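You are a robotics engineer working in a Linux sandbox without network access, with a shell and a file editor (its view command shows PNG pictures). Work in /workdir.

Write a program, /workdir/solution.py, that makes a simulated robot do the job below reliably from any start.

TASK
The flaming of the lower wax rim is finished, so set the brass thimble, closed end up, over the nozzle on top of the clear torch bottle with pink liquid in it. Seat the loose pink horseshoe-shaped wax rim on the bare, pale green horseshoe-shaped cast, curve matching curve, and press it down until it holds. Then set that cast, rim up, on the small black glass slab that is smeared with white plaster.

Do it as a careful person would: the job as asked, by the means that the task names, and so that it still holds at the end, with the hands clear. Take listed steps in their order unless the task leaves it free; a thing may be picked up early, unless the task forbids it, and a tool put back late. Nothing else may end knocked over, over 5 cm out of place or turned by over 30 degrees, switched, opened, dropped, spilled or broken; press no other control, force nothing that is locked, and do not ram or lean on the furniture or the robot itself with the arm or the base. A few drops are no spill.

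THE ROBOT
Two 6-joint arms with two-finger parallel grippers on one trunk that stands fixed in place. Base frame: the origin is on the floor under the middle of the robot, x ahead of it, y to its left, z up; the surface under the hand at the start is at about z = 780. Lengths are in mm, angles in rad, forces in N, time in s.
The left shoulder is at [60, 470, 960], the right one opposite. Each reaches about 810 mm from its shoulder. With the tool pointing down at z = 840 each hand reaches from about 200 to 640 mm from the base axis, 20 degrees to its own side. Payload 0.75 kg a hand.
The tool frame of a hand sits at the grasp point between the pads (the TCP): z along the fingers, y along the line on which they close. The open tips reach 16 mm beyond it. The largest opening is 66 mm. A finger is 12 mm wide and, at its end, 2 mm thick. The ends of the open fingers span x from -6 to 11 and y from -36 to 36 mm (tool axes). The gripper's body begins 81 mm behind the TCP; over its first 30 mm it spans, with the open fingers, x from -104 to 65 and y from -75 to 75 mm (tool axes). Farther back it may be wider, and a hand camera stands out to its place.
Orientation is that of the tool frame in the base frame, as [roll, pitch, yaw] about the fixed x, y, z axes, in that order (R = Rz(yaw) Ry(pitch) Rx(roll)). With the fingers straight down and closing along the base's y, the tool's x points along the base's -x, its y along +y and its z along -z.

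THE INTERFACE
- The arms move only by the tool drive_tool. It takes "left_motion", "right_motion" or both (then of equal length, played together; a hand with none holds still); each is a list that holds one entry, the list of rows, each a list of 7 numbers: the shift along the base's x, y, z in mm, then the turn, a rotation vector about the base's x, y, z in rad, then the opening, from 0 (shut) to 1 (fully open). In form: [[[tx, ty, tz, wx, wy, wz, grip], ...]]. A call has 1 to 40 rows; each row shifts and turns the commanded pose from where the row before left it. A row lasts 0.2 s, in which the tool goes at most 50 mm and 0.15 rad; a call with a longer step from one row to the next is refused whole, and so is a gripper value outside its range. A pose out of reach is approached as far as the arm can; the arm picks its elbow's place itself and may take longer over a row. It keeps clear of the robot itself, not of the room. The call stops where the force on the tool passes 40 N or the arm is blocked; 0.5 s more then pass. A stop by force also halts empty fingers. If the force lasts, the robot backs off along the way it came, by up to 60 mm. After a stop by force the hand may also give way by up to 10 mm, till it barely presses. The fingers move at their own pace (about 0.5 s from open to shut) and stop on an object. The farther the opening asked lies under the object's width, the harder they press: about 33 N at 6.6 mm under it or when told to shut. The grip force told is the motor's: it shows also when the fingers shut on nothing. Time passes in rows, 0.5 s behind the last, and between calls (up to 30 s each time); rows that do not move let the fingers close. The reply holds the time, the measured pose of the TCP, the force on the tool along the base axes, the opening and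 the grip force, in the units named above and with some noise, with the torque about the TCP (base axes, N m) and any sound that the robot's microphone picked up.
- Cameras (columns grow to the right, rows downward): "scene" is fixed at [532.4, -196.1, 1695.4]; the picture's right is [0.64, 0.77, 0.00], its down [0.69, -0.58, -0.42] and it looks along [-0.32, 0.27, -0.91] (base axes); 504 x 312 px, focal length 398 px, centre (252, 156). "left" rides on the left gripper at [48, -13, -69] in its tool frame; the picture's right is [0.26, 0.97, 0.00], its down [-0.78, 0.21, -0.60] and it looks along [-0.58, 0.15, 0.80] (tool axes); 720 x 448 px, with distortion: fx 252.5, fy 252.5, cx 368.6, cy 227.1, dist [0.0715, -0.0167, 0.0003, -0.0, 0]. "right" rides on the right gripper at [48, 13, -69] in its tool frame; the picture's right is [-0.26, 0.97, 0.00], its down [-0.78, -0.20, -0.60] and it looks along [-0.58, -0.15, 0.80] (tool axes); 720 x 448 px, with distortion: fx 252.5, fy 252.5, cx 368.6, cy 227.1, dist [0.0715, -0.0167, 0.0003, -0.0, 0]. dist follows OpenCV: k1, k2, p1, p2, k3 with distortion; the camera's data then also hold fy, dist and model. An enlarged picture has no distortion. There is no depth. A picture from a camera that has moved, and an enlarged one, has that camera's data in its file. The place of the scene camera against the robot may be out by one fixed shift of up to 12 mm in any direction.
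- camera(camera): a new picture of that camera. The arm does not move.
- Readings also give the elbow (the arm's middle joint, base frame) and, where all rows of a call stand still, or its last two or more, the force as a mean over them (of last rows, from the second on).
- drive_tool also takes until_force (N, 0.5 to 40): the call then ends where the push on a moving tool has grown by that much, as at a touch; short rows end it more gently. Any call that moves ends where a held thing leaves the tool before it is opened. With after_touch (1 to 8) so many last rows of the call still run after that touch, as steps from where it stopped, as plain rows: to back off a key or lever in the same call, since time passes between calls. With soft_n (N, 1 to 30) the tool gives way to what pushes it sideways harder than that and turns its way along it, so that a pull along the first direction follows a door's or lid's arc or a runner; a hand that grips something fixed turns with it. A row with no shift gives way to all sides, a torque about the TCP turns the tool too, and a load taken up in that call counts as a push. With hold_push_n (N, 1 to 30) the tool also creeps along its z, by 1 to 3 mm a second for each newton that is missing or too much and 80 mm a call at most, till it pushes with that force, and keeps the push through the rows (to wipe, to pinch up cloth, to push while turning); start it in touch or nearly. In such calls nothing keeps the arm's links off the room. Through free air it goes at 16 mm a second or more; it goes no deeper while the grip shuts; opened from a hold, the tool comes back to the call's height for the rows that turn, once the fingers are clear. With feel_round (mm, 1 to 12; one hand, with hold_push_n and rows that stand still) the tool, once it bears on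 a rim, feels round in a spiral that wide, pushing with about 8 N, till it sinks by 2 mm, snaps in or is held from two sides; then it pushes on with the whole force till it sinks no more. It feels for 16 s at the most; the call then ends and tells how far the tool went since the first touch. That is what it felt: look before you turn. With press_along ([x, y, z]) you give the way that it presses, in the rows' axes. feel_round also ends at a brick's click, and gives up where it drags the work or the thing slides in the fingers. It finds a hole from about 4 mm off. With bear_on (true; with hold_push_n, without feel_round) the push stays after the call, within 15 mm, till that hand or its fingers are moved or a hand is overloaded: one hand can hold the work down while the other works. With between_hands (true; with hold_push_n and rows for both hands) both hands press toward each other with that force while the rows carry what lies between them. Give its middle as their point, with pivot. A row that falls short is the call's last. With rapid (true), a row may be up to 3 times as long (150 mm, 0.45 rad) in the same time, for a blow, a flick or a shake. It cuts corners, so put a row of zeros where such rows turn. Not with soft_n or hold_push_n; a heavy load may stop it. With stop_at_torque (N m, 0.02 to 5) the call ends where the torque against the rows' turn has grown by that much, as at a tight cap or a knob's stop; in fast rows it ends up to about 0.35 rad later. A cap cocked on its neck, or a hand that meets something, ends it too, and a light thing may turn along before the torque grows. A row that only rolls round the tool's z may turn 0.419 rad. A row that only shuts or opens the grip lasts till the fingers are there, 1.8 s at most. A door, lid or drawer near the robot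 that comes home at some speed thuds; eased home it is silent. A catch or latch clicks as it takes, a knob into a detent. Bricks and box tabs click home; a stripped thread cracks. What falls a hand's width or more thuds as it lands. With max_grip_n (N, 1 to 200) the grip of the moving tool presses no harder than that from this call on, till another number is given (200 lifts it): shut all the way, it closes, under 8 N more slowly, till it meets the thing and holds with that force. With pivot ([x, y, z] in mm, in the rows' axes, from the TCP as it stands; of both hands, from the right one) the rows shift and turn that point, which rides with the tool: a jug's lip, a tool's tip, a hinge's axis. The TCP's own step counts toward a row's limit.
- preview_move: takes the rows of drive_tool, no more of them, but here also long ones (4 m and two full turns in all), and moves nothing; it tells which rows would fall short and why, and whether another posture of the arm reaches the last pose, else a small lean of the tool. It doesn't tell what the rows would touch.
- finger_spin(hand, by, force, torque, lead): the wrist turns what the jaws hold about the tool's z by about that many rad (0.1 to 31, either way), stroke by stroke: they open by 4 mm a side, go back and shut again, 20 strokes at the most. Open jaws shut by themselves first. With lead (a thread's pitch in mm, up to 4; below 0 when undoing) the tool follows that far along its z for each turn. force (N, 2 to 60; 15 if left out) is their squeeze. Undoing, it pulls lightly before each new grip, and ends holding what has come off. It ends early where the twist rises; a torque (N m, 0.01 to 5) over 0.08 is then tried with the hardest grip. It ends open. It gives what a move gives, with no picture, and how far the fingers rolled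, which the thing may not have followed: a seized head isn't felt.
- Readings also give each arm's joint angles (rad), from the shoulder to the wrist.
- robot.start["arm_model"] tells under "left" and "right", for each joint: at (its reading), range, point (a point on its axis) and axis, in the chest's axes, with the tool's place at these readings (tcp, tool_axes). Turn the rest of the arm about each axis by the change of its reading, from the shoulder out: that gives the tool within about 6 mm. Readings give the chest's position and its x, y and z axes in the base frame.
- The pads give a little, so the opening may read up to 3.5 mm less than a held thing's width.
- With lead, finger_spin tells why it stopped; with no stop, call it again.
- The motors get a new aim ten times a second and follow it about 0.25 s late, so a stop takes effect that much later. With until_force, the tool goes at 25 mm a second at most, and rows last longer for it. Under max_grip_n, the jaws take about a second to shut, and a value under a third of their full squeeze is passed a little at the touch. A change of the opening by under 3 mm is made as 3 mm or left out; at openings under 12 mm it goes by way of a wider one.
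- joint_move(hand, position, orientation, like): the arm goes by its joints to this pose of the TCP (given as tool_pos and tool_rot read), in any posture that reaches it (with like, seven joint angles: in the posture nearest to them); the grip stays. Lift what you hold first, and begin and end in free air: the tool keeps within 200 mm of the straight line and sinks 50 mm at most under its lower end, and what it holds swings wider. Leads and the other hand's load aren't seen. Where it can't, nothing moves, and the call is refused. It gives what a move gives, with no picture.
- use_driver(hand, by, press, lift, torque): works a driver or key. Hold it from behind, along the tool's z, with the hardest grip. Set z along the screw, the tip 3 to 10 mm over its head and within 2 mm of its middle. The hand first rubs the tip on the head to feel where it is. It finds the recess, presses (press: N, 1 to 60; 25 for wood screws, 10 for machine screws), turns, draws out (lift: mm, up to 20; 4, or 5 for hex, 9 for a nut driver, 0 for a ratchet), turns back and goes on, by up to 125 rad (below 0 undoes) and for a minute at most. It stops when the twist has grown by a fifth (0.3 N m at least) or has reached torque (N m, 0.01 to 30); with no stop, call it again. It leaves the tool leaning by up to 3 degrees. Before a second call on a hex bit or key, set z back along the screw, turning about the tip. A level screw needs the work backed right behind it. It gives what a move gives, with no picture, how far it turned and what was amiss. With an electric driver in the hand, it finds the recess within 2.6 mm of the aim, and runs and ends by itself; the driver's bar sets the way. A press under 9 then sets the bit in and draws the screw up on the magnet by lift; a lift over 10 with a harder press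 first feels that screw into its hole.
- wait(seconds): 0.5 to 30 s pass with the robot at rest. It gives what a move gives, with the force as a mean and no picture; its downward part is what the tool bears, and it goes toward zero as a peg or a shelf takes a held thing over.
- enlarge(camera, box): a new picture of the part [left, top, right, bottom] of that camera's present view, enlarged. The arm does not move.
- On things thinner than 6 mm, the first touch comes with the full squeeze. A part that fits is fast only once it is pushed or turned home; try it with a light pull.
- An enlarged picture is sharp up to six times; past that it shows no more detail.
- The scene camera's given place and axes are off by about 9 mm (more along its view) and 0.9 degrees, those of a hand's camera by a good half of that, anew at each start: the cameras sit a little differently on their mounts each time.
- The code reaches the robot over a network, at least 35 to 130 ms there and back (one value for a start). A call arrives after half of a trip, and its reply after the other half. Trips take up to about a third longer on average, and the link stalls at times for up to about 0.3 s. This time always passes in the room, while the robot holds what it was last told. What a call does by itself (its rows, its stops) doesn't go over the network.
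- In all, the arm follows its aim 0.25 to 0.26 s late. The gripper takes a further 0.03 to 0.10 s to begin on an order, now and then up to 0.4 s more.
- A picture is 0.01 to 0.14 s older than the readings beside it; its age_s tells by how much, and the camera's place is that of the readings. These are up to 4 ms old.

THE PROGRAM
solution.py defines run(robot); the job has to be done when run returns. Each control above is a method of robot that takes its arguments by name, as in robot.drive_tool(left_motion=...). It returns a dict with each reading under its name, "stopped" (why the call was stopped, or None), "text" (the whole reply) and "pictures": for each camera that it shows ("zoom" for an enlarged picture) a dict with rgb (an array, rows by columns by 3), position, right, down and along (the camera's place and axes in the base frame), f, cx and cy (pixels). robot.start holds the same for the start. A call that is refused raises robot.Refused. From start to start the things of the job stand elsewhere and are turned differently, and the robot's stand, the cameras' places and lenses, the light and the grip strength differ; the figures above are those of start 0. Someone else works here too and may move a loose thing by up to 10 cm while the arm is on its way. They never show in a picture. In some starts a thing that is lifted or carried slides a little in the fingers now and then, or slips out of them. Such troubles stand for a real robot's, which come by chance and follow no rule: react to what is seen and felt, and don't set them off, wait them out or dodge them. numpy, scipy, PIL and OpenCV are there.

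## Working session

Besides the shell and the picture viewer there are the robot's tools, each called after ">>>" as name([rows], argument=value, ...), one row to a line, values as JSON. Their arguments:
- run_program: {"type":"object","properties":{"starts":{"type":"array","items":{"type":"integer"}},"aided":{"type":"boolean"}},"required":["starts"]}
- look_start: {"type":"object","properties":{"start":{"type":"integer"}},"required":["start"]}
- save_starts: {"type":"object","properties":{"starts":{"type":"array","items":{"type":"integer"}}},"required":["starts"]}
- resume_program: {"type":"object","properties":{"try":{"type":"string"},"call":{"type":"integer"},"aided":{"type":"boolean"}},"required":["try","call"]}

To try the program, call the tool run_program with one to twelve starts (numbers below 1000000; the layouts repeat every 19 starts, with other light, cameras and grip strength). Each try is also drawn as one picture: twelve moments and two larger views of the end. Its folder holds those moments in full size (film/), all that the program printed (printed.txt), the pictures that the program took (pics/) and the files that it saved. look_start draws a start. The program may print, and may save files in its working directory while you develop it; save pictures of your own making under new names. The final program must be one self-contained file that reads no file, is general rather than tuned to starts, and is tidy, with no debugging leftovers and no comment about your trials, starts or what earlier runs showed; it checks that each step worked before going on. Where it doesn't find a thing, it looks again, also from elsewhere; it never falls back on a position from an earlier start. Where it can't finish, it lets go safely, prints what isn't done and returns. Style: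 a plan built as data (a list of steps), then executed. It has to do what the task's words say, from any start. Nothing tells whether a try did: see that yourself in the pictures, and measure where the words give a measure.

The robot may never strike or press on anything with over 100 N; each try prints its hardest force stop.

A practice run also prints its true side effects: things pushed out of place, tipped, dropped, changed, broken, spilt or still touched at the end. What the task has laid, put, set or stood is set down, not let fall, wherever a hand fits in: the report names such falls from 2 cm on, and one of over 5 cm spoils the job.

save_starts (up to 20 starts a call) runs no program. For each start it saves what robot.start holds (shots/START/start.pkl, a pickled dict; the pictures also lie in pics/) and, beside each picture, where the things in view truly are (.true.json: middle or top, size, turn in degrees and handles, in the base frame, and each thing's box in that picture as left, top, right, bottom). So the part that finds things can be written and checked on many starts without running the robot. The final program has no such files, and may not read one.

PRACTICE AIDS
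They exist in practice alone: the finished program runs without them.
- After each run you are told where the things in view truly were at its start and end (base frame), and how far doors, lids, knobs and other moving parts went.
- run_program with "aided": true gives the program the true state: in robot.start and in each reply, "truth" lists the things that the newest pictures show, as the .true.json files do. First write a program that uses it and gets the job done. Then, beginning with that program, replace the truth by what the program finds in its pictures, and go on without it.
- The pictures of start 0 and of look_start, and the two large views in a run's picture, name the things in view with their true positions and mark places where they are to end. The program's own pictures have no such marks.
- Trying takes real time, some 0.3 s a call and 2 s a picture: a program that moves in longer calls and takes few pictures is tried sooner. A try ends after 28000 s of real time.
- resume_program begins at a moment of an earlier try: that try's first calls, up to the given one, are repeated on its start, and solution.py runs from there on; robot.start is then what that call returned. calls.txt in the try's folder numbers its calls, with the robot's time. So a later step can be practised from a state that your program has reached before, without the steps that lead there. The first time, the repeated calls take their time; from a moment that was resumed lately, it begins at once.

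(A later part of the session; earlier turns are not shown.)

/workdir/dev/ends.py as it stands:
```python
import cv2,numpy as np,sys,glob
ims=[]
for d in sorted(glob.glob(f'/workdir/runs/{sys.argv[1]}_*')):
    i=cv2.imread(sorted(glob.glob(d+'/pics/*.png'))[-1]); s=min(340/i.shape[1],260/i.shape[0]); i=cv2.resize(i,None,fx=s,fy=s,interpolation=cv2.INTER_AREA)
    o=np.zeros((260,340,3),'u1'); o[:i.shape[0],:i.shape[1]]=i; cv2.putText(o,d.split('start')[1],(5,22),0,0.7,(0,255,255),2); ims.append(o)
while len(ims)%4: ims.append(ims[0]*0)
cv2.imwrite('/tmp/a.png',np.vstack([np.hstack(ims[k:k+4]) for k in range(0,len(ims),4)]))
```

```bash
cd /workdir && python3 dev/ends.py 062; sed -n 520,1100p solution.py
```

```text
        weights = sharp * lengths / 12 / slack ** 2 / (1 + (misses / np.maximum(1.3 * slack, 0.3 * reach)) ** 2)
        normal, right = slopes.T @ (slopes * weights[:, None]), slopes.T @ (weights * misses)
        # Blur makes an outline a little wider or narrower all round; that amount is solved for and dropped.
        swell = normal[:6, 6] / (normal[6, 6] + (np.mean(slack) if len(rows) else 1.0) ** -2)
        normal, right = normal[:6, :6] - np.outer(swell, normal[6, :6]), right[:6] - swell * right[6]
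        step = np.linalg.solve(normal + firmness, right + firmness @ difference(inverse(pose) @ guess))
    root = np.linalg.cholesky(normal + 1e-6 * np.eye(6)).T
    blur = np.clip(np.median(np.r_[0.0, misses]), 0, 1.5 * scale)
    agreement = (sharp * lengths * (np.abs(misses - blur) < 2.5 * slack)).sum() / max(lengths.sum(), 1.0)
    return Fit(pose, root, np.linalg.solve(root.T, right), agreement, lengths.sum())


# ------------------------------------------------------------------ where things and hands truly are

class Unknown:
    """A pose known only roughly: a first guess, and how far off that may be along and about the given axes."""

    def __init__(self, guess, spread, axes=np.eye(4)):
        self.guess = self.pose = guess
        self.spread = twists(axes) * spread

    def miss(self):
        return difference(inverse(self.guess) @ self.pose)

    def nudge(self, step):
        self.pose = self.pose @ small(step)

    def after(self, pose):
        pose = pose @ self.pose
        return pose, {self: twists(pose)}


class JointErrors:
    """How far an arm's joints stand from their readings."""

    spread = np.diag([0.015, 0.011, 0.016, 0.04, 0.033, 0.045])

    def __init__(self):
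        self.angles = np.zeros(6)

    def miss(self):
        return self.angles

    def nudge(self, step):
        self.angles = self.angles + step


class Posture(namedtuple("Posture", "kinematics errors joints")):
    """An arm at given joint readings."""

    def after(self, _):
        joints = self.joints + self.errors.angles
        return self.kinematics.forward(joints), {self.errors: self.kinematics.twists(joints)}


def follow_chain(chain):
    """The pose at the end of a chain of postures and unknowns, and how each unknown moves it."""
    pose, effects = np.eye(4), {}
    for link in chain:
        pose, effect = link.after(pose)
        effects.update(effect)
    return pose, effects


def relation(camera, thing):
    """The pose of one chain's end as seen from another's, and how each unknown changes it."""
    (eye, moves_eye), (pose, moves_thing) = follow_chain(camera), follow_chain(thing)
    into = twists(inverse(pose))
    effects = {unknown: into @ (moves_thing.get(unknown, 0) - moves_eye.get(unknown, 0))
               for unknown in {**moves_eye, **moves_thing}}
    return inverse(eye) @ pose, effects


class Survey:
    """Finds the unknowns that agree best with all the outlines fitted so far."""

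    def __init__(self):
        self.sightings, self.slots, self.covariance = [], {}, np.zeros((0, 0))

    def indices(self, unknowns):
        return np.array([self.slots[unknown] + k for unknown in unknowns for k in range(6)], int)

    def expect(self, camera, thing):
        """The pose in which a camera should see a thing, and its covariance."""
        pose, effects = relation(camera, thing)
        known = [unknown for unknown in effects if unknown in self.slots]
        slopes, at = np.hstack([np.zeros((6, 0))] + [effects[unknown] for unknown in known]), self.indices(known)
        fresh = [effect @ unknown.spread for unknown, effect in effects.items() if unknown not in self.slots]
        spread = slopes @ self.covariance[np.ix_(at, at)] @ slopes.T + sum(part @ part.T for part in fresh)
        return pose, spread + 1e-8 * np.eye(6)

    def surprise(self, camera, thing, fit):
        """How many standard deviations a fit lies from what was expected."""
        pose, spread = self.expect(camera, thing)
        miss = fit.pull - fit.root @ difference(inverse(fit.pose) @ pose)
        return math.sqrt(miss @ np.linalg.solve(np.eye(6) + fit.root @ spread @ fit.root.T, miss))

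    def add(self, camera, thing, fit):
        self.sightings.append((camera, thing, fit))
        for unknown in relation(camera, thing)[1]:
            self.slots.setdefault(unknown, 6 * len(self.slots))
        for _ in range(4):
            if self.improve() < 0.3:
                break

    def improve(self):
        """One least-squares step, in which sightings that disagree count for less; gives its size."""
        normal = block_diag(*[np.linalg.inv(unknown.spread @ unknown.spread.T) for unknown in self.slots])
        right = -normal @ np.concatenate([unknown.miss() for unknown in self.slots])
        for number, (camera, thing, fit) in enumerate(self.sightings, 1):
            pose, effects = relation(camera, thing)
            slopes, at = fit.root @ np.hstack(list(effects.values())), self.indices(effects)
            miss = fit.pull - fit.root @ difference(inverse(fit.pose) @ pose)
            weight = 1.0 if number == len(self.sightings) else 1 / (1 + miss @ miss / 36)
            normal[np.ix_(at, at)] += weight * slopes.T @ slopes
            right[at] += weight * slopes.T @ miss
        self.covariance = np.linalg.inv(normal)
        step = self.covariance @ right
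        for unknown, slot in self.slots.items():
            unknown.nudge(step[slot:slot + 6])
        return np.abs(step.reshape(-1, 6) * [1, 1, 1, 50, 50, 50]).max()


# ------------------------------------------------------------------ driving a hand

# How far a pose may be off: mm along, then rad about, its axes.
STANCE = (0.5, 0.5, 0.4, 0.003, 0.003, 0.002)
MOUNT = (2.8, 3.3, 6.2, 0.006, 0.006, 0.007)
SCENE_MOUNT = (6.0, 6.0, 11.0, 0.011, 0.011, 0.013)
FINGER_FIT = (0.3, 0.3, 0.3, 0.004, 0.004, 0.004)
RESTING = (100.0, 100.0, 0.3, 0.004, 0.004, 1.0)
FALLEN = (100.0, 100.0, 6.0, 0.16, 0.16, 1.0)
GRIPPED = (3.0, 0.8, 3.0, 0.03, 0.15, 0.05)
TWISTED = (4.0, 4.0, 4.0, 0.2, 0.2, 0.2)
SET_DOWN = (4.0, 4.0, 3.0, 0.08, 0.08, 0.1)
JOINED = (1.0, 1.0, 1.2, 0.025, 0.025, 0.025)


class Trouble(Exception):
    """Something went otherwise than planned; its weight tells how much patience that takes."""

    def __init__(self, message, weight=1):
        super().__init__(message)
        self.weight = weight


class Ear:
    """Remembers the last sound of a push fit: a snap as it goes home, a pop as it comes apart."""

    def __init__(self):
        self.last = None

    def listen(self, reply):
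        heard = " ".join(line for line in reply["text"].splitlines() if line.startswith("heard"))
        self.last = [self.last, *re.findall("snap|pop", heard)][-1]


class Hand:
    """One arm: where it truly is, and how to drive it through the dead band that friction gives each joint."""

    DEAD_BAND = np.array([0.003, 0.017, 0.0085, 0.002, 0.0045, 0.0035])
    SAG = np.array([0.003, -0.004, 0.0, -0.004, -0.016, 0.002])
    STIFFNESS = np.array([150.0, 170.0, 170.0, 50.0, 50.0, 50.0]) * 1000
    LIFT = np.array([0, -1 / 450, 0, 0, 0, 0])
    MAX_SHIFT, MAX_TURN, MAX_ROWS = 45.0, 0.14, 40

    def __init__(self, robot, side, ear):
        self.robot, self.side, self.ear, self.sign = robot, side, ear, 1 if side == "left" else -1
        self.kinematics = Kinematics(robot.start["arm_model"][side], np.array(robot.start["chest position"]))
        self.read(robot.start)
        self.aim, self.bias, self.sense = self.told.copy(), np.zeros(6), np.zeros(6)
        if tilt_of(self.told @ DOWNWARD) < 0.03:
            self.aim[:3, :3], self.bias = pointing(yaw_of(self.told @ DOWNWARD)), -self.SAG
        self.band, self.grip, self.opening, self.load = self.DEAD_BAND.copy(), 1.0, FULL_OPENING, None
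        self.errors, self.stance, self.stance_joints = JointErrors(), Unknown(np.eye(4), STANCE), self.joints

    def read(self, reply):
        self.reply = reply
        rotation = Rotation.from_euler("xyz", reply[self.side + "_tool_rot"]).as_matrix()
        self.told = frame(reply[self.side + "_tool_pos"], rotation)
        self.width, self.squeeze = reply[self.side + "_grip_width"], reply[self.side + "_finger_force"]
        coarse = np.array(reply[self.side + "_joint angles"])[Kinematics.JOINTS]
        fine = self.kinematics.solve(self.told)
        self.joints = fine if fine is not None and np.abs(fine - coarse).max() < 0.006 else coarse

    def chain(self):
        return [Posture(self.kinematics, self.errors, self.joints), self.stance]

    @property
    def pose(self):
        return follow_chain(self.chain())[0]

    def pose_at(self, joints):
        return self.kinematics.forward(joints + self.errors.angles) @ self.stance.pose

    def joints_for(self, pose):
        joints = self.kinematics.solve(pose @ inverse(self.stance.pose))
        return None if joints is None else joints - self.errors.angles

    def new_stance(self):
        """Allows for a small error of its own in each posture from which a picture is taken."""
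        if np.abs(self.joints - self.stance_joints).max() > 0.001:
            self.stance, self.stance_joints = Unknown(np.eye(4), STANCE), self.joints

    def send(self, commands, **options):
        """Plays commanded joint angles, one set to a row; tells whether the arm went through them all."""
        rows, last = [], self.aim
        for aim in map(self.kinematics.forward, commands):
            shift, spin = aim[:3, 3] - last[:3, 3], turn_vector(aim[:3, :3] @ last[:3, :3].T)
            count = int(max(np.linalg.norm(shift) / self.MAX_SHIFT, np.linalg.norm(spin) / self.MAX_TURN)) + 1
            rows += [[float(v) for v in np.r_[shift / count, spin / count, self.grip]]] * count
            last = aim
        for first in range(0, len(rows), self.MAX_ROWS):
            self.read(self.robot.drive_tool(**{self.side + "_motion": [rows[first:first + self.MAX_ROWS]]}, **options))
            self.ear.listen(self.reply)
            if self.reply["stopped"] or "out of reach" in self.reply["text"]:
                self.aim, self.bias, self.sense = self.told, np.zeros(6), np.zeros(6)
                return False
        self.aim = last
        return True

    def follow(self, path, touching=False):
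        """Takes the joints through a path, and learns from where they end unless the hand may touch something."""
        start, commands = self.joints, []
        for last, joints in zip([start] + path, path):
            self.sense = np.where(np.abs(joints - last) > 0.0008, np.sign(joints - last), self.sense)
            commands.append(joints - self.bias + self.sense * self.band)
        if not self.send(commands):
            raise Trouble(self.reply["stopped"] or f"the {self.side} arm fell short")
        miss = self.joints - path[-1]
        if not touching:
            far = np.abs(self.joints - start).max() > 0.25
            self.bias = self.bias + (1.0 if far else 0.45) * miss
            self.band = np.maximum(self.band - (0.0 if far else 0.06) * self.sense * miss, 0)

    def line(self, goal, stride):
        """Joint angles along the straight way to a pose."""
        start = self.pose
        shift, spin = goal[:3, 3] - start[:3, 3], turn_vector(goal[:3, :3] @ start[:3, :3].T)
        count = int(max(np.linalg.norm(shift) / stride, np.linalg.norm(spin) / 0.1)) + 1
        path = [self.joints_for(frame(start[:3, 3] + shift * share, turn(spin * share) @ start[:3, :3]))
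                for share in np.arange(1, count + 1) / count]
        if any(joints is None for joints in path):
            raise Trouble(f"the {self.side} arm cannot reach that far")
        return path

    def glide(self, goal, stride=10.0, touching=False):
        self.follow(self.line(goal, stride), touching)

    def swing(self, start, goal, stride=30.0):
        """Joint angles between two postures, easing in and out, so that the tool's reach and height change evenly."""
        arm, path, bends = self.kinematics, [], 0.01 * np.eye(6)[1:3]
        length = np.linalg.norm((arm.forward(goal) - arm.forward(start))[:3, 3])
        count = int(1.4 * max(length / stride, np.abs(goal - start).max() / 0.13)) + 2
        first, last = arm.reach(start), arm.reach(goal)
        for share in (1 - np.cos(np.linspace(0, math.pi, count + 1)[1:])) / 2:
            joints = start + (goal - start) * share
            reach = arm.reach(joints)
            slopes = np.column_stack([arm.reach(joints + bend) - reach for bend in bends])
            path.append(joints + np.linalg.solve(slopes, first + (last - first) * share - reach) @ bends)
        return path

    def lower(self, goal):
        """Comes down to a pose and aims a little past it, so that its load comes to rest; if held up, it eases off."""
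        self.glide(goal, 4.0, touching=True)
        past = self.line(raised(goal, -2.8), math.inf)[-1] + self.sense * self.band
        self.send([(past if self.pose[2, 3] < goal[2, 3] + 4.5 else self.joints) - self.bias] * 2)

    def press(self, point, forces):
        """Bears straight down on a point with ever more of the forces until there is a snap, then eases off."""
        leverage = self.kinematics.twists(self.joints).T @ np.r_[-UP, np.cross(point, -UP)] / self.STIFFNESS
        rest, last, self.sense = self.joints - self.bias, 0.0, np.zeros(6)

        def ramp(start, end):
            return self.send([rest + force * leverage + self.band * np.tanh(2 * force * leverage / self.band)
                              for force in np.r_[np.linspace(start, end, 5)[1:], end]])

        for force in forces:
            if self.ear.last == "snap":
                break
            if not ramp(last, force):
                return
            last = force
        ramp(last, 0.0)

    def move_fingers(self, grip, force, done):
        """Moves the fingers while the arm rests."""
        self.grip, self.sense, rest = grip, np.zeros(6), self.joints - self.bias
        for _ in range(6):
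            self.send([rest] * 4, max_grip_n=force)
            if done():
                break

    def open(self, opening=None):
        """Opens the fingers so far, or as far as they were before they shut."""
        self.opening = opening or self.opening
        if abs(self.width - self.opening) > 3 or self.grip == 0:
            self.move_fingers(self.opening / FULL_OPENING, 200, lambda: abs(self.width - self.opening) < 3)

    def release(self):
        """Opens the fingers and draws them back."""
        self.open()
        self.glide(backed(self.pose, 55.0))

    def shut(self, width, force):
        """Shuts the fingers with a force on something of about that width."""
        self.load = (width, force)
        self.move_fingers(0.0, force, lambda: self.squeeze > 0.6 * force or self.width < 0.6 * width)

    def holding(self):
        """Whether the shut fingers have their load; if they have gone slack on it, they are shut again first."""
        width, force = self.load
        if self.squeeze < 0.3 * force and self.width > 0.6 * width:
            self.shut(width, force)
        return self.squeeze > 0.3 * force and 0.6 * width < self.width < width + 8


# ------------------------------------------------------------------ keeping track of the bench

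class Thing:
    """Something with a model, which lies on the bench or rides on a hand or on another thing."""

    def __init__(self, name, model):
        self.name, self.model, self.bulk = name, model, bulk(model)
        self.bearer, self.place, self.play, self.hints = None, None, RESTING, []

    def base(self):
        return self.bearer.chain() if self.bearer else []

    def chain(self):
        return self.base() + [self.place]

    @property
    def pose(self):
        return follow_chain(self.chain())[0]

    def rides_on(self, other):
        return self.bearer is other or isinstance(self.bearer, Thing) and self.bearer.rides_on(other)

    def fresh_place(self, relative):
        """A place on its bearer that is as yet unconfirmed; in a hand, it is the fingers that limit the play."""
        return Unknown(relative, self.play, inverse(relative) if isinstance(self.bearer, Hand) else np.eye(4))

    def loose_axes(self):
        """The axes about which it may have turned: the line between the pads, the vertical or, after a fall, any."""
        if isinstance(self.bearer, Hand):
            return [self.place.pose[1, :3]]
        level = [turn(UP * angle)[0] for angle in np.radians((0, 45, 90, 135)) if self.play is FALLEN]
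        return [UP, *level] if self.model.turn_step else []

    def assume(self, pose, bearer=None, play=RESTING):
        """Takes it to be at a pose from now on, give or take the play."""
        self.bearer, self.play = bearer, play
        self.place = self.fresh_place(inverse(follow_chain(self.base())[0]) @ pose)


class Camera:
    """One of the robot's cameras, fixed in the room or riding on a hand."""

    def __init__(self, robot, name, hand=None):
        self.robot, self.name, self.hand = robot, name, hand
        data = robot.start["pictures"][name]
        self.lens, told = Picture(data), told_place(data)
        self.mount = Unknown(inverse(hand.told) @ told, MOUNT) if hand else Unknown(told, SCENE_MOUNT)
        self.fingers = Unknown(DOWNWARD, FINGER_FIT)
        bench = Chart(inverse(told) @ frame((380, 0, TABLE)), 400, 8).points()[:, 35:66].reshape(-1, 3)
        pixels = self.lens.project(bench)
        pixels = pixels[self.lens.shows(pixels, self.blocked(self.lens, 8.0))]
        self.grey = np.exp([np.median(sample(colour, pixels[None])) for colour in self.lens.colours])

    def chain(self):
        return (self.hand.chain() if self.hand else []) + [self.mount]

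    def blocked(self, picture, margin):
        """Mask of the pixels that the fingers hide, with a margin in mm."""
        mask = picture.blank()
        if self.hand:
            fingers(self.hand.width).parts[0].solid.cover(picture, inverse(self.mount.pose) @ self.fingers.pose, mask)
        return grown(mask, margin * picture.focal[0] / 100)

    def shot(self, data):
        if self.hand:
            self.hand.new_stance()
        return Shot(self, self.chain(), Picture(data, self.grey))

    def wide(self):
        return self.shot(self.robot.camera(camera=self.name)["pictures"][self.name])

    def close_up(self, things, margin):
        """An enlarged picture of some things with a margin in mm; a wide one if they are out of view."""
        points = np.vstack([apply(relation(self.chain(), thing.chain())[0], thing.bulk) for thing in things])
        pixels, margin = self.lens.project(points), margin * self.lens.focal[0] / max(np.median(points[:, 2]), 50.0)
        low, high = np.maximum(pixels.min(0) - margin, 0), np.minimum(pixels.max(0) + margin, self.lens.size)
        if (high - low).min() < 16:
            return self.wide()
        return self.shot(self.robot.enlarge(camera=self.name, box=[int(v) for v in (*low, *high)])["pictures"]["zoom"])


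Shot = namedtuple("Shot", "camera chain picture")
Find = namedtuple("Find", "merit contrast place fit")


def grown(mask, pixels):
    return cv2.dilate(mask, np.ones((2 * int(pixels) + 3,) * 2, np.uint8))


def on_bench(points, margin):
    return np.abs(points[..., 0] - 410) < 230 - margin


def distance(pose, thing):
    """How far the middle of a thing is from the camera in whose frame its pose is given."""
    return np.linalg.norm(apply(pose, UP * thing.model.level))


class Bench:
    """Finds the things in pictures and keeps their places up to date."""

    FAIR, GOOD, SURE = 0.45, 0.68, 0.85
    SMALL_TURNS = (-0.1, 0.1, -0.2, 0.2, -0.33, 0.33, -0.5, 0.5)

    def __init__(self, things):
        self.things, self.survey = things, Survey()

    def calibrate(self, shot):
        """Finds how a hand's camera sits from the fingertips in its picture; tells whether they showed well."""
        camera, picture, model = shot.camera, shot.picture, fingers(shot.camera.hand.width)
        guess, spread = self.survey.expect([camera.mount], [camera.fingers])
        tips = [tube[0].mean(0) for tube in model.parts[0].solid.tubes]

        def fit_tips(pose, reaches):
            elsewhere = picture.blank() + 1
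            for column, row in picture.project(apply(pose, tips)):
                cv2.circle(elsewhere, (int(column), int(row)), int(0.44 * picture.focal[0]), 0, cv2.FILLED)
            return trace(picture, elsewhere, model, pose, guess, spread, reaches)

        shifts = itertools.product((-4, 4), (-4, 4), (-9, 0, 9))
        rough = [fit_tips(frame(shift) @ guess, (8, 8, 5, 3.5)).pose for shift in shifts]
        fit = max((fit_tips(pose, (3, 2, 1.2, 1.2, *[0.8] * 5)) for pose in rough), key=lambda each: each.agreement)
        if fit.agreement > self.GOOD:
            self.survey.add([camera.mount], [camera.fingers], fit)
        return fit.agreement > self.GOOD

    @staticmethod
    def hidden(camera, eye, picture, thing, poses):
        """Mask of what hides a thing: the fingers and what stands higher, or level with it and nearer.

        The poses of the things are in the frame of the camera, whose own pose is the eye.
        """
        mask = picture.blank()
        for other, pose in poses.items():
            higher = eye[2, :3] @ (pose - poses[thing])[:3, 3]
            if pose[2, 3] > 0 and (higher > 3 or higher > -3 and distance(pose, other) < distance(poses[thing], thing)):
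                for part in other.model.parts:
                    part.solid.cover(picture, pose, mask)
        return grown(mask, picture.focal[0] / 150) | camera.blocked(picture, 1.2)

    def in_view(self, camera, tool, thing):
        """The length of a thing's outline that a hand's camera would see from a tool pose."""
        eyes = [pose @ camera.mount.pose for pose in (tool, camera.hand.pose)]
        poses = {other: inverse(eyes[other.rides_on(camera.hand)]) @ other.pose for other in self.things if other.place}
        mask = self.hidden(camera, eyes[0], camera.lens, thing, poses)
        return sum(part.solid.outline(camera.lens, poses[thing], mask)[2].sum() for part in thing.model.parts)

    def examine(self, shot, thing, place, turns=(), reach=0.0):
        """Fits a thing at a place, or within reach of it in the best of some turns and, if it is held, depths."""
        guess, spread = self.survey.expect(shot.chain, thing.base() + [place])
        if guess[2, 3] < 20 or abs(inverse(guess)[2, 3] - thing.model.level) < 10:
            return Find(0.0, 0.0, place, None)
        poses = {other: relation(shot.chain, other.chain())[0] for other in self.things if other.place}
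        eye, contrast, pose = follow_chain(shot.chain)[0], 0.0, guess
        hidden = self.hidden(shot.camera, eye, shot.picture, thing, {**poses, thing: guess})
        if reach:
            trials, plane = [guess @ frame(rotation=turn(by)) for by in turns], guess @ frame(UP * thing.model.level)
            if isinstance(thing.bearer, Hand):
                plane = frame(plane[:3, 3])
                trials = [frame(unit(plane[:3, 3]) * depth) @ trial for trial in trials for depth in (0, -8, 8)]
            contrast, pose = match(shot.picture, hidden, thing.model, trials, plane, reach)
        if reach and thing.bearer is None:
            found = eye @ pose
            place = thing.fresh_place(upright(*found[:2, 3], place.guess[2, 3], yaw_of(found)))
            guess, spread = self.survey.expect(shot.chain, [place])
        fit = trace(shot.picture, hidden, thing.model, pose, guess, spread)
        return Find(fit.agreement * min(fit.length / 45, 1.0), contrast, place, fit)

    def refit(self, shot, thing, reach=15.0):
        """Fits a thing where it was or, if that is not convincing, within reach of there."""
        place = thing.fresh_place(thing.place.pose)
        find = self.examine(shot, thing, place)
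        if find.merit >= self.SURE:
            return find
        turns = [np.zeros(3)] + [axis * angle for axis in thing.loose_axes() for angle in self.SMALL_TURNS]
        return max(find, self.examine(shot, thing, place, turns, reach), key=lambda each: each.merit)

    def likeliest(self, shot, thing, forms):
        """Puts in a thing's place that one of its forms which a picture bears out best."""
        pose, merits, thing.place = thing.pose, {}, None
        for form in forms:
            form.assume(pose, play=FALLEN)
            merits[form], form.place = self.refit(shot, form).merit, None
        best = max(forms, key=merits.get)
        best.assume(pose, play=FALLEN)
        return best

    def spot(self, shot, thing, reach=15.0, least=FAIR, may_have_moved=True):
        """Looks for a thing about where it was, and takes a good find into the survey."""
        find = self.refit(shot, thing, reach)
        if find.merit < least:
            return False
        surprise = self.survey.surprise(shot.chain, thing.chain(), find.fit)
        if surprise > 5:
            if not may_have_moved or find.merit < self.GOOD:
                return False
            thing.place = find.place
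        self.survey.add(shot.chain, thing.chain(), find.fit)
        return True

    def scan(self, shot, thing, hints):
        """How well a picture shows a thing at the likeliest places on the bench, and at some hinted ones."""
        eye, model = follow_chain(shot.chain)[0], thing.model
        turns = [UP * math.radians(angle) for angle in range(0, 360, model.turn_step or 360)]
        plane = inverse(eye) @ frame((400, 0, TABLE + min(model.level, 40)))
        places = patches(shot.picture, shot.camera.blocked(shot.picture, 1.2), model, plane,
                         lambda points: on_bench(apply(eye, points), 0.0), 4)
        poses = [upright(x, y, TABLE) for x, y, _ in apply(eye, places)] + [*thing.hints, *hints]
        reach = 55.0 if model is SLAB else 25.0
        finds = [self.examine(shot, thing, thing.fresh_place(pose), turns, reach) for pose in poses]
        return [find for find in finds if on_bench(find.place.pose[:3, 3], 25.0)]

    def forget(self, thing):
        """Gives up the place of a thing and of what rides on it or on a hand, but for a hint where to look again."""
        lost = {other: other.pose for other in self.things if other.place and (other is thing or other.rides_on(thing))}
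        for other, pose in lost.items():
            other.hints = [standing(pose)]
            other.bearer, other.place, other.play = None, None, FALLEN if other.bearer else other.play

    def search(self, shots, things, hints):
        """Looks all over some pictures for any of the things; a find counts once an enlarged picture bears it out."""
        finds = [(min(find.contrast, 0.6) * find.merit ** 2, find, shot, thing)
                 for thing in things for shot in shots for find in self.scan(shot, thing, hints)]
        for score, find, shot, thing in sorted(finds, key=lambda entry: -entry[0])[:3 * len(things)]:
            thing.place = find.place
            if score > 0.13 and self.spot(shot.camera.close_up([thing], 20.0), thing, least=self.GOOD):
                for other in shots:
                    if other is not shot:
                        self.spot(other, thing, 45.0, may_have_moved=False)
                return True
            thing.place = None
        return False


# ------------------------------------------------------------------ keeping clear of things

class Room:
    """What one hand, with whatever it holds, has to keep clear of; some things it may all but brush."""

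    # Boxes in the tool frame: the gripper's body, wrist, drive and camera, and a finger from its inner face outward.
    GRIPPER = np.array([[(-28, -76, -110), (28, 76, -62)], [(-36, -36, -230), (36, 36, -110)],
                        [(-110, -30, -132), (-30, 30, -81)], [(28, -25, -90), (67, 25, -58)]], float)
    FINGER = np.array([[(-10, 0, 0), (13, 9, 16)], [(-21, 0, -16), (18, 16, 0)], [(-26, 0, -28), (21, 22, -16)],
                       [(-30, 0, -40), (24, 27, -28)], [(-30, 0, -62), (28, 30, -40)]], float)
    CORNERS = np.array([[(k >> axis) & 1 for axis in range(3)] for k in range(8)])
    STAND = np.array([(x, y, z, 8.0) for x, z in ((165, 852), (165, 810), (130, 852)) for y in range(-590, 591, 30)])
    FOREARM = 45.0

    def __init__(self, hand, width, things, other_hands=(), brushed=()):
        self.hand = hand
        finger = self.FINGER + [0, width / 2, 0]
        boxes, balls = [self.GRIPPER, finger, finger * [1, -1, 1]], [self.STAND, *map(self.balls_round, other_hands)]
        self.body, *tips = [np.where(self.CORNERS[:, None], part[:, 1], part[:, 0]).reshape(-1, 3) for part in boxes]
        for thing in things:
            if thing.rides_on(hand):
                points = apply(inverse(hand.pose) @ thing.pose, thing.bulk)
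                tips.append(points)
                slices = np.array_split(points[np.argsort(points[:, 0])], 5)
                boxes.append([(part.min(0), part.max(0)) for part in slices])
            elif thing.place:
                radius = -5.0 if thing in brushed else 2.0
                balls.append(np.column_stack([apply(thing.pose, thing.bulk), np.full(len(thing.bulk), radius)]))
        self.low, self.high = np.sort(np.vstack(boxes), axis=1).swapaxes(0, 1)
        self.balls, self.all_over = np.vstack(balls), np.vstack([self.body, *tips])
```

View /tmp/a.png

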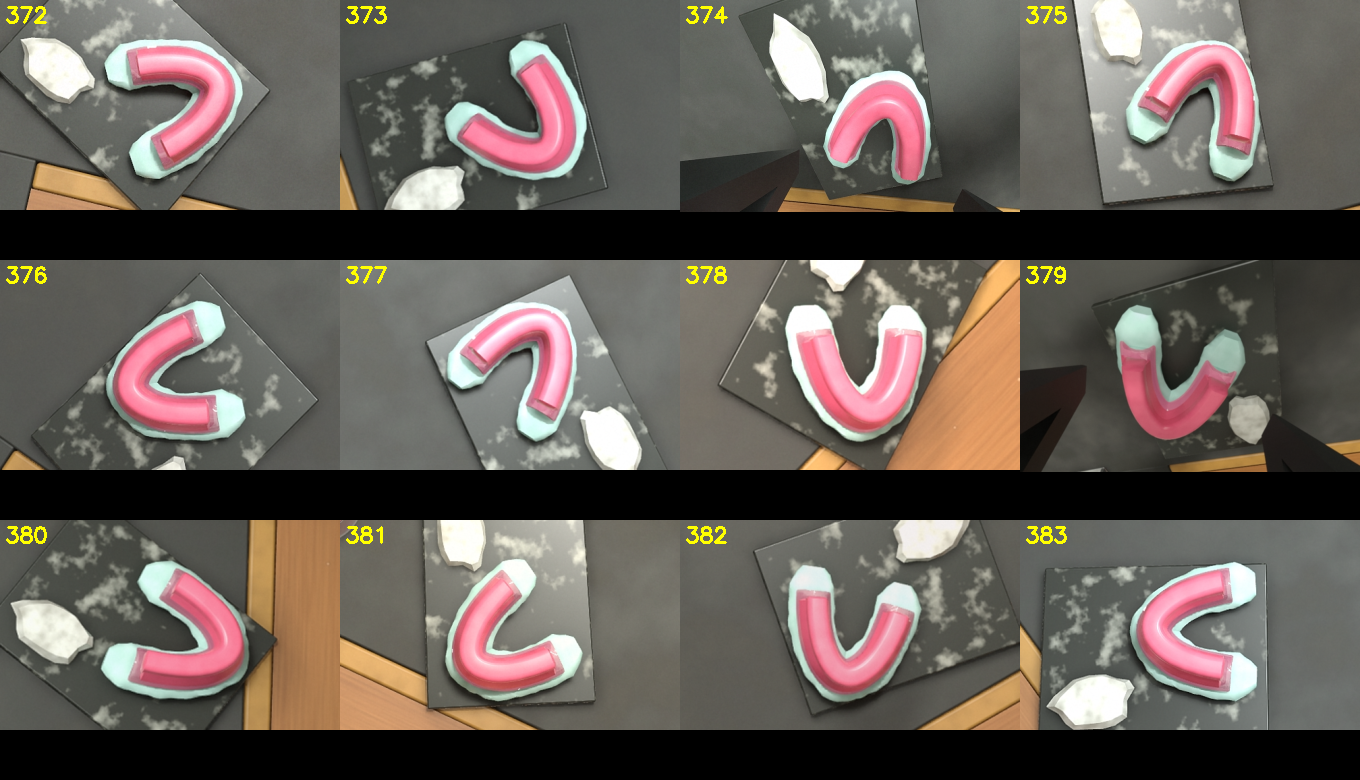

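```bash
cd /workdir && sed -n 1100,1420p solution.py
```

```text
        self.balls, self.all_over = np.vstack(balls), np.vstack([self.body, *tips])

    @staticmethod
    def forearm(hand, joints):
        link = hand.kinematics.chain(joints)[2]
        return apply(link, [hand.kinematics.elbow, hand.kinematics.wrist])

    def balls_round(self, hand):
        along = [(0, 0, -20, 65), (-20, 0, -100, 100), (0, 0, -180, 55)]
        gripper = [(*apply(hand.pose, ball[:3]), ball[3]) for ball in along]
        return np.array(gripper + [(*point, 55) for point in np.linspace(*self.forearm(hand, hand.joints), 6)])

    def clearance(self, joints, at_work=False):
        """The least gap in a posture; at work, the fingers and their load may come down to the bench."""
        pose = self.hand.pose_at(joints)
        near = self.balls[np.linalg.norm(self.balls[:, :3] - apply(pose, UP * -90), axis=1) < self.balls[:, 3] + 210]
        points = apply(inverse(pose), near[:, :3])[:, None]
        gaps = np.linalg.norm(np.maximum(np.maximum(self.low - points, points - self.high), 0), axis=2) - near[:, 3:]
        elbow, wrist = self.forearm(self.hand, joints)
        share = np.clip((self.balls[:, :3] - elbow) @ (wrist - elbow) / self.hand.kinematics.links[1] ** 2, 0, 1)
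        arm = np.linalg.norm(self.balls[:, :3] - elbow - np.outer(share, wrist - elbow), axis=1) - self.balls[:, 3]
        lowest = apply(pose, self.body if at_work else self.all_over)[:, 2].min()
        return min(gaps.min(initial=100.0), arm.min() - self.FOREARM, lowest - TABLE)

    def strain(self, joints):
        """How awkward a posture is."""
        if joints is None or joints[2] < 0.55 or joints[4] < 0.22:
            return math.inf
        spare = np.minimum(joints - self.hand.kinematics.limits[:, 0], self.hand.kinematics.limits[:, 1] - joints)
        if spare.min() < 0.1:
            return math.inf
        return (6 * max(1.2 - joints[2], 0) ** 2 + 8 * max(0.65 - joints[4], 0) ** 2 + 0.4 * joints[3] ** 2
                + 0.03 * joints[5] ** 2 + 8 * (np.maximum(0.4 - spare, 0) ** 2).sum())

    def cost(self, pose, bound=math.inf, rise=0.0):
        """How awkward and how tight it is to work at a pose and at some height above it."""
        postures = [self.hand.joints_for(raised(pose, height)) for height in {0.0, rise}]
        strain = max(map(self.strain, postures))
        if strain >= bound:
            return math.inf
        gap = min(self.clearance(joints, at_work=True) for joints in postures)
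        return strain + (max(35 - gap, 0) / 15) ** 2 if gap > 7 else math.inf

    def lifted(self, joints, height):
        """A posture that much higher: straight above if the arm reaches there, else swung up from the shoulder."""
        above = self.hand.joints_for(raised(self.hand.pose_at(joints), height))
        return above if self.strain(above) < math.inf else joints + height * self.hand.LIFT

    def route(self, goal):
        """The lowest way to a posture that keeps clear of everything; near its ends, as clear as they are."""
        hand, start = self.hand, self.hand.joints
        heights = [hand.pose_at(joints)[2, 3] for joints in (start, goal)]
        ends = [(hand.pose_at(joints)[:3, 3], self.clearance(joints)) for joints in (start, goal)]
        least, best = math.inf, None
        for level in (0, *np.arange(min(heights) + 10, 1120, 10)):
            above = [self.lifted(joints, level - height) for joints, height in zip((start, goal), heights)
                     if level > height + 2]
            legs, lack = list(zip([start, *above], [*above, goal])), 0.0
            for joints in (joints for leg in legs for joints in hand.swing(*leg, 20.0)):
                place = hand.pose_at(joints)[:3, 3]
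                wanted = min(25.0, *(gap - 2 + 0.2 * np.linalg.norm((place - end)[:2]) for end, gap in ends))
                lack = max(lack, wanted - self.clearance(joints))
                if lack > least - 1:
                    break
            else:
                least, best = lack, legs
            if least < 1:
                break
        if least > 12:
            raise Trouble(f"the {hand.side} hand has no free way")
        return [joints for leg in best for joints in hand.swing(*leg)]


# ------------------------------------------------------------------ handling the things

# The holds at which the fingers may take a thing (a point and a heading each), their leans with the best first,
# their opening beforehand, the width and the force with which they then hold it, a cost for a poor hold, and
# how far the thing may shift in it.
Grip = namedtuple("Grip", "holds leans opening width force drawback play", defaults=[0.0, GRIPPED])

ALL_ROUND = np.radians(np.arange(0, 360, 15))
ANY_TURN = [upright(0, 0, 0, yaw) for yaw in ALL_ROUND[::3]]

# A thing goes onto a target, into one of the seats given in the target's frame. It is carried by one of the grips.
# The spare grips and seats serve to set it aside, out of a tight spot. It comes down through the heights in turn;
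# the tolerance tells how far beside its seat and how aslant it may end. If the two make a whole, it is pressed home.
# The remedies are steps that right it if it has tumbled. If there are seats aloft, the other hand first holds it
# out there, by a spare grip.
Step = namedtuple("Step", "words thing target grips spare_grips seats heights tolerance whole remedies spare_seats "
                  "seats_aloft", defaults=[[], ANY_TURN, (20,), (20.0, 0.11), None, [], ANY_TURN, []])

PINCH = np.array([1.0, 0.0, 11.0])
SIDESTEPS = [np.zeros(3)] + [turn(UP * angle) @ [radius, 0, 0] for radius in (30, 60) for angle in ALL_ROUND[::3]]
WELL_INSIDE = 345.0
SPARE_SPOTS = [frame((WELL_INSIDE + x, y, 0)) for x in (0, 45) for y in range(-160, 161, 40)]
ELBOW_ROOM = 90.0
LOOKOUTS = [(300, 110, 1030), (410, 190, 1030), (320, 300, 1030)]
PRESS_FORCES = (5, 9, 13, 17, 21, 25)
OFFERS = 2
PATIENCE = 24


class Worker:
    """Carries out steps, by sight."""

    def __init__(self, robot, models):
        self.robot, self.ear, self.offers, self.false_finds = robot, Ear(), 0, 0
        self.parked, self.doubtful, self.done = set(), set(), set()
        self.hands = [Hand(robot, side, self.ear) for side in ("left", "right")]
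        self.cameras = {hand: Camera(robot, hand.side, hand) for hand in self.hands}
        self.cameras[None] = Camera(robot, "scene")
        self.things = {name: Thing(name, model) for name, model in {**models, "bench": BENCH}.items()}
        self.things["bench"].assume(frame(UP * TABLE), play=FINGER_FIT)
        self.bench = Bench(list(self.things.values()))
        self.first_shots = [camera.shot(robot.start["pictures"][camera.name]) for camera in self.cameras.values()]

    def look_round(self, names):
        """Calibrates the hands' cameras and looks for the things in the pictures of the start."""
        for hand, shot in zip(self.hands, self.first_shots):
            if not self.bench.calibrate(shot):
                self.park(hand)
                self.bench.calibrate(shot.camera.wide())
        for name in names:
            self.bench.search(self.first_shots, [self.things[name]], ())

    # ---- moving about

    def room(self, hand, ignored=(), width=None, brushed=()):
        things = [thing for thing in self.bench.things if thing not in ignored]
        return Room(hand, width or hand.width, things, brushed=brushed)

    def travel(self, hand, pose):
        others = [other for other in self.hands if other is not hand]
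        self.parked.discard(hand)
        hand.follow(Room(hand, hand.width, self.bench.things, others).route(hand.joints_for(pose)))

    def rise(self, hand, level):
        height = level - hand.pose[2, 3]
        if height > 5:
            hand.follow(hand.swing(hand.joints, self.room(hand).lifted(hand.joints, height)))

    def park(self, hand):
        if hand not in self.parked:
            self.travel(hand, frame((230, 330 * hand.sign, 1050), pointing(-0.6 * hand.sign)))
            self.parked.add(hand)

    def go_alone(self, hand, pose):
        for other in self.hands:
            if other is not hand:
                self.park(other)
        self.travel(hand, pose)

    def come_to_view(self, hand, pose, thing):
        """Goes to a pose, or so far beside it that the camera sees the thing well."""
        room, camera = self.room(hand), self.cameras[hand]
        steps = [step for step in SIDESTEPS if step[0] > -1 or pose[0, 3] + step[0] > WELL_INSIDE]
        costs = [(room.cost(frame(step) @ pose), step) for step in steps]
        views = [(self.bench.in_view(camera, frame(step) @ pose, thing), cost, step)
                 for cost, step in costs if cost < math.inf]
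        if not views:
            raise Trouble(f"the {hand.side} hand cannot get near the {thing.name}")
        most = max(seen for seen, _, _ in views) + 1.0
        merits = [min(seen / most, 0.85) - 0.05 * cost - 0.003 * np.linalg.norm(step) for seen, cost, step in views]
        _, _, step = views[np.argmax(merits)]
        go = self.travel if thing.bearer in self.hands else self.go_alone
        go(hand, frame(step) @ pose)

    # ---- looking

    def locate(self, things, hints=()):
        """Searches for any of the things: from where the hands are, then from higher up, then from the lookouts.

        After each find that has proved false, it begins from somewhere else.
        """
        for level in (TABLE + 90, TABLE + 230)[self.false_finds:]:
            for hand in self.hands:
                self.rise(hand, level)
            if self.bench.search([camera.wide() for camera in self.cameras.values()], things, hints):
                return True
        lookouts = deque(itertools.product(LOOKOUTS, self.hands))
        lookouts.rotate(-self.false_finds)
        for (x, y, z), hand in lookouts:
            self.go_alone(hand, frame((x, y * hand.sign, z), pointing(-0.25 * hand.sign, -0.2)))
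            if self.bench.search([self.cameras[hand].wide(), self.cameras[None].wide()], things, hints):
                return True
        return False

    def inspect(self, thing, forms):
        """Looks from near by how and in which form a thing lies; at a cup's end, to tell which way round it is."""
        cup, middle, views = thing.model.cup, apply(thing.pose, UP * thing.model.level), []
        for hand in self.hands:
            room = self.room(hand)
            for heading, lean in itertools.product(ALL_ROUND[::2], (0.2, 0.5)):
                pose = backed(frame(middle, pointing(heading, lean)), 90.0)
                sight = unit(middle - (pose @ self.cameras[hand].mount.pose)[:3, 3])
                facing = abs(sight @ ((thing.pose @ cup.frame)[:3, 2] if cup else UP))
                views.append((room.cost(pose) - 12 * min(facing, 0.7), hand, pose))
        cost, hand, pose = min(views, key=lambda view: view[0])
        self.false_finds += 1
        if cost == math.inf:
            self.bench.forget(thing)
            raise Trouble(f"no hand can get near the {thing.name}")
        self.go_alone(hand, pose)
        shot = self.cameras[hand].close_up([thing], 20.0)
        thing = thing if cup else self.bench.likeliest(shot, thing, forms)
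        if not self.bench.spot(shot, thing, least=self.bench.GOOD):
            self.bench.forget(thing)
            raise Trouble(f"the {thing.name} is not where it was")
        self.doubtful, self.false_finds = self.doubtful - set(forms), 0
        if cup and wrong_way_round(shot.picture, relation(shot.chain, thing.chain())[0] @ cup.frame):
            pose = thing.pose @ upright(0, 0, 0, cup.turn)
            self.bench.forget(thing)
            self.things[cup.reverse].assume(pose, play=FALLEN)

    def find_both(self, step):
        """Finds whichever of a step's two things is missing; one may lie on the other, or have tumbled."""
        thing, target, seat = self.things[step.thing], self.things[step.target], step.seats[0]
        groups = [thing, *(self.things[remedy.thing] for remedy in step.remedies)], [target]
        for forms, other, link in zip(groups, (target, thing), (seat, inverse(seat))):
            if not any(form.place for form in forms):
                self.doubtful.update(form for form in forms if len(forms) > 1 or form.play is FALLEN)
                hints = [other.pose @ link] if other.place and not other.bearer else []
                if not self.locate(forms, [hint for hint in hints if hint[2, 3] > TABLE - 5]):
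                    raise Trouble(f"the {forms[0].name} is nowhere to be seen", PATIENCE // 3)
        for forms in groups:
            for form in forms:
                if form.place and form in self.doubtful:
                    self.inspect(form, forms)

    def look(self, hand, *things):
        """Fits anew those of the things that a hand's camera should see; gives those that it did see."""
        camera = self.cameras[hand]
        if hand.grip == 0 and not hand.holding():
            raise Trouble(f"the {hand.side} hand has lost its hold")
        if self.ear.last == "pop":
            raise Trouble("a joint has popped apart")
        things = [thing for thing in things if self.bench.in_view(camera, hand.pose, thing) > 60]
        shot = things and camera.close_up(things, 16.0)
        seen = [thing for thing in things if self.bench.spot(shot, thing)]
        for thing in things:
            if thing not in seen and thing.bearer is not hand:
                if thing.bearer not in self.hands:
                    self.bench.forget(thing)
                raise Trouble(f"the {thing.name} is not where it was")
        return seen

    def align(self, hand, goal, things, tolerance):
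        """Glides to a goal that is worked out anew after each look at the things."""
        for _ in range(4):
            hand.glide(goal())
            self.look(hand, *things)
            miss = difference(inverse(hand.pose) @ goal())
            if np.abs(miss * [1, 1, 0.6, 25, 25, 25]).max() < tolerance:
                return

    def seated(self, step):
        """Whether the thing is in one of its seats."""
        thing, target = self.things[step.thing], self.things[step.target]
        for seat in step.seats:
            miss = inverse(target.pose @ seat) @ thing.pose
            misses = np.abs([np.linalg.norm(miss[:2, 3]), tilt_of(miss), miss[2, 3], yaw_of(miss)])
            if (misses < (*step.tolerance, 3.5, 0.2)).all():
                return True
        return False

    def supports(self, thing):
        """The things on or against which a thing lies, unless they tower over it."""
        own = apply(thing.pose, thing.bulk)
        others = {other: apply(other.pose, other.bulk) for other in self.bench.things if other.place}
        return [other for other, points in others.items() if other is not thing
                and (cdist(own, points) < 10).any() and points[:, 2].max() < own[:, 2].max() + 15]

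    # ---- choosing

    def on_free_bench(self, step):
        """The step with its seats repeated all over the free part of the bench that both hands reach."""
        thing = self.things[step.thing]
        others = [other for other in self.bench.things if other.place and other is not thing]
        taken = np.vstack([apply(other.pose, other.bulk) for other in others])
        free = np.array([np.linalg.norm((taken - spot[:3, 3])[:, :2], axis=1).min(initial=ELBOW_ROOM)
                         * (np.linalg.norm((thing.pose - spot)[:2, 3]) > 30) for spot in SPARE_SPOTS])
        spots = [spot for spot, space in zip(SPARE_SPOTS, free) if space >= 0.9 * free.max()]
        return step._replace(seats=[spot @ seat for spot in spots for seat in step.seats])

    def set_aside(self, step):
        """Sets a step's thing down on the bench, by any of its grips."""
        aside = Step("set aside", step.thing, "bench", step.grips + step.spare_grips, seats=step.spare_seats)
        self.carry_out(self.on_free_bench(aside))

    def best_seat(self, room, step, grasp, bound=math.inf):
        """The cost of the easiest seat for a thing held in a grasp, and that seat."""
        best = (bound, None)
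        for seat in step.seats:
            cost = room.cost(self.things[step.target].pose @ seat @ grasp, best[0], step.heights[0])
            best = (cost, seat) if cost < best[0] else best
        return best

    def best_grasp(self, step):
        """The hand, the grip and the tool's pose in the thing's frame that suit both ends of a step best."""
        thing, target, best = self.things[step.thing], self.things[step.target], (math.inf, None, None, None)
        for grip in step.grips:
            for hand in (each for each in self.hands if each is not thing.bearer):
                fetch = self.room(hand, [thing], grip.opening, self.supports(thing))
                deliver = self.room(hand, [thing, target], grip.opening)
                for lean in grip.leans:
                    grasps = [frame(point, pointing(heading, lean)) @ frame(-PINCH) for point, heading in grip.holds]
                    drawback = grip.drawback + 2 * (lean - grip.leans[0]) ** 2
                    costs = [fetch.cost(thing.pose @ grasp, best[0] - drawback, 40.0) + drawback for grasp in grasps]
                    for k in np.argsort(costs)[:2]:
                        if costs[k] < best[0]:
                            cost, seat = self.best_seat(deliver, step, grasps[k], best[0] - costs[k])
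                            best = best if seat is None else (costs[k] + cost, hand, grip, grasps[k])
        return best[1:]

    # ---- skills

    def take(self, hand, thing, grip, grasp):
        """Takes a thing from where it lies or from the other hand."""
        giver = thing.bearer if thing.bearer in self.hands else None
        hand.open(grip.opening)
        self.align(hand, lambda: backed(thing.pose @ grasp, 32.0), [thing], 3.0)
```

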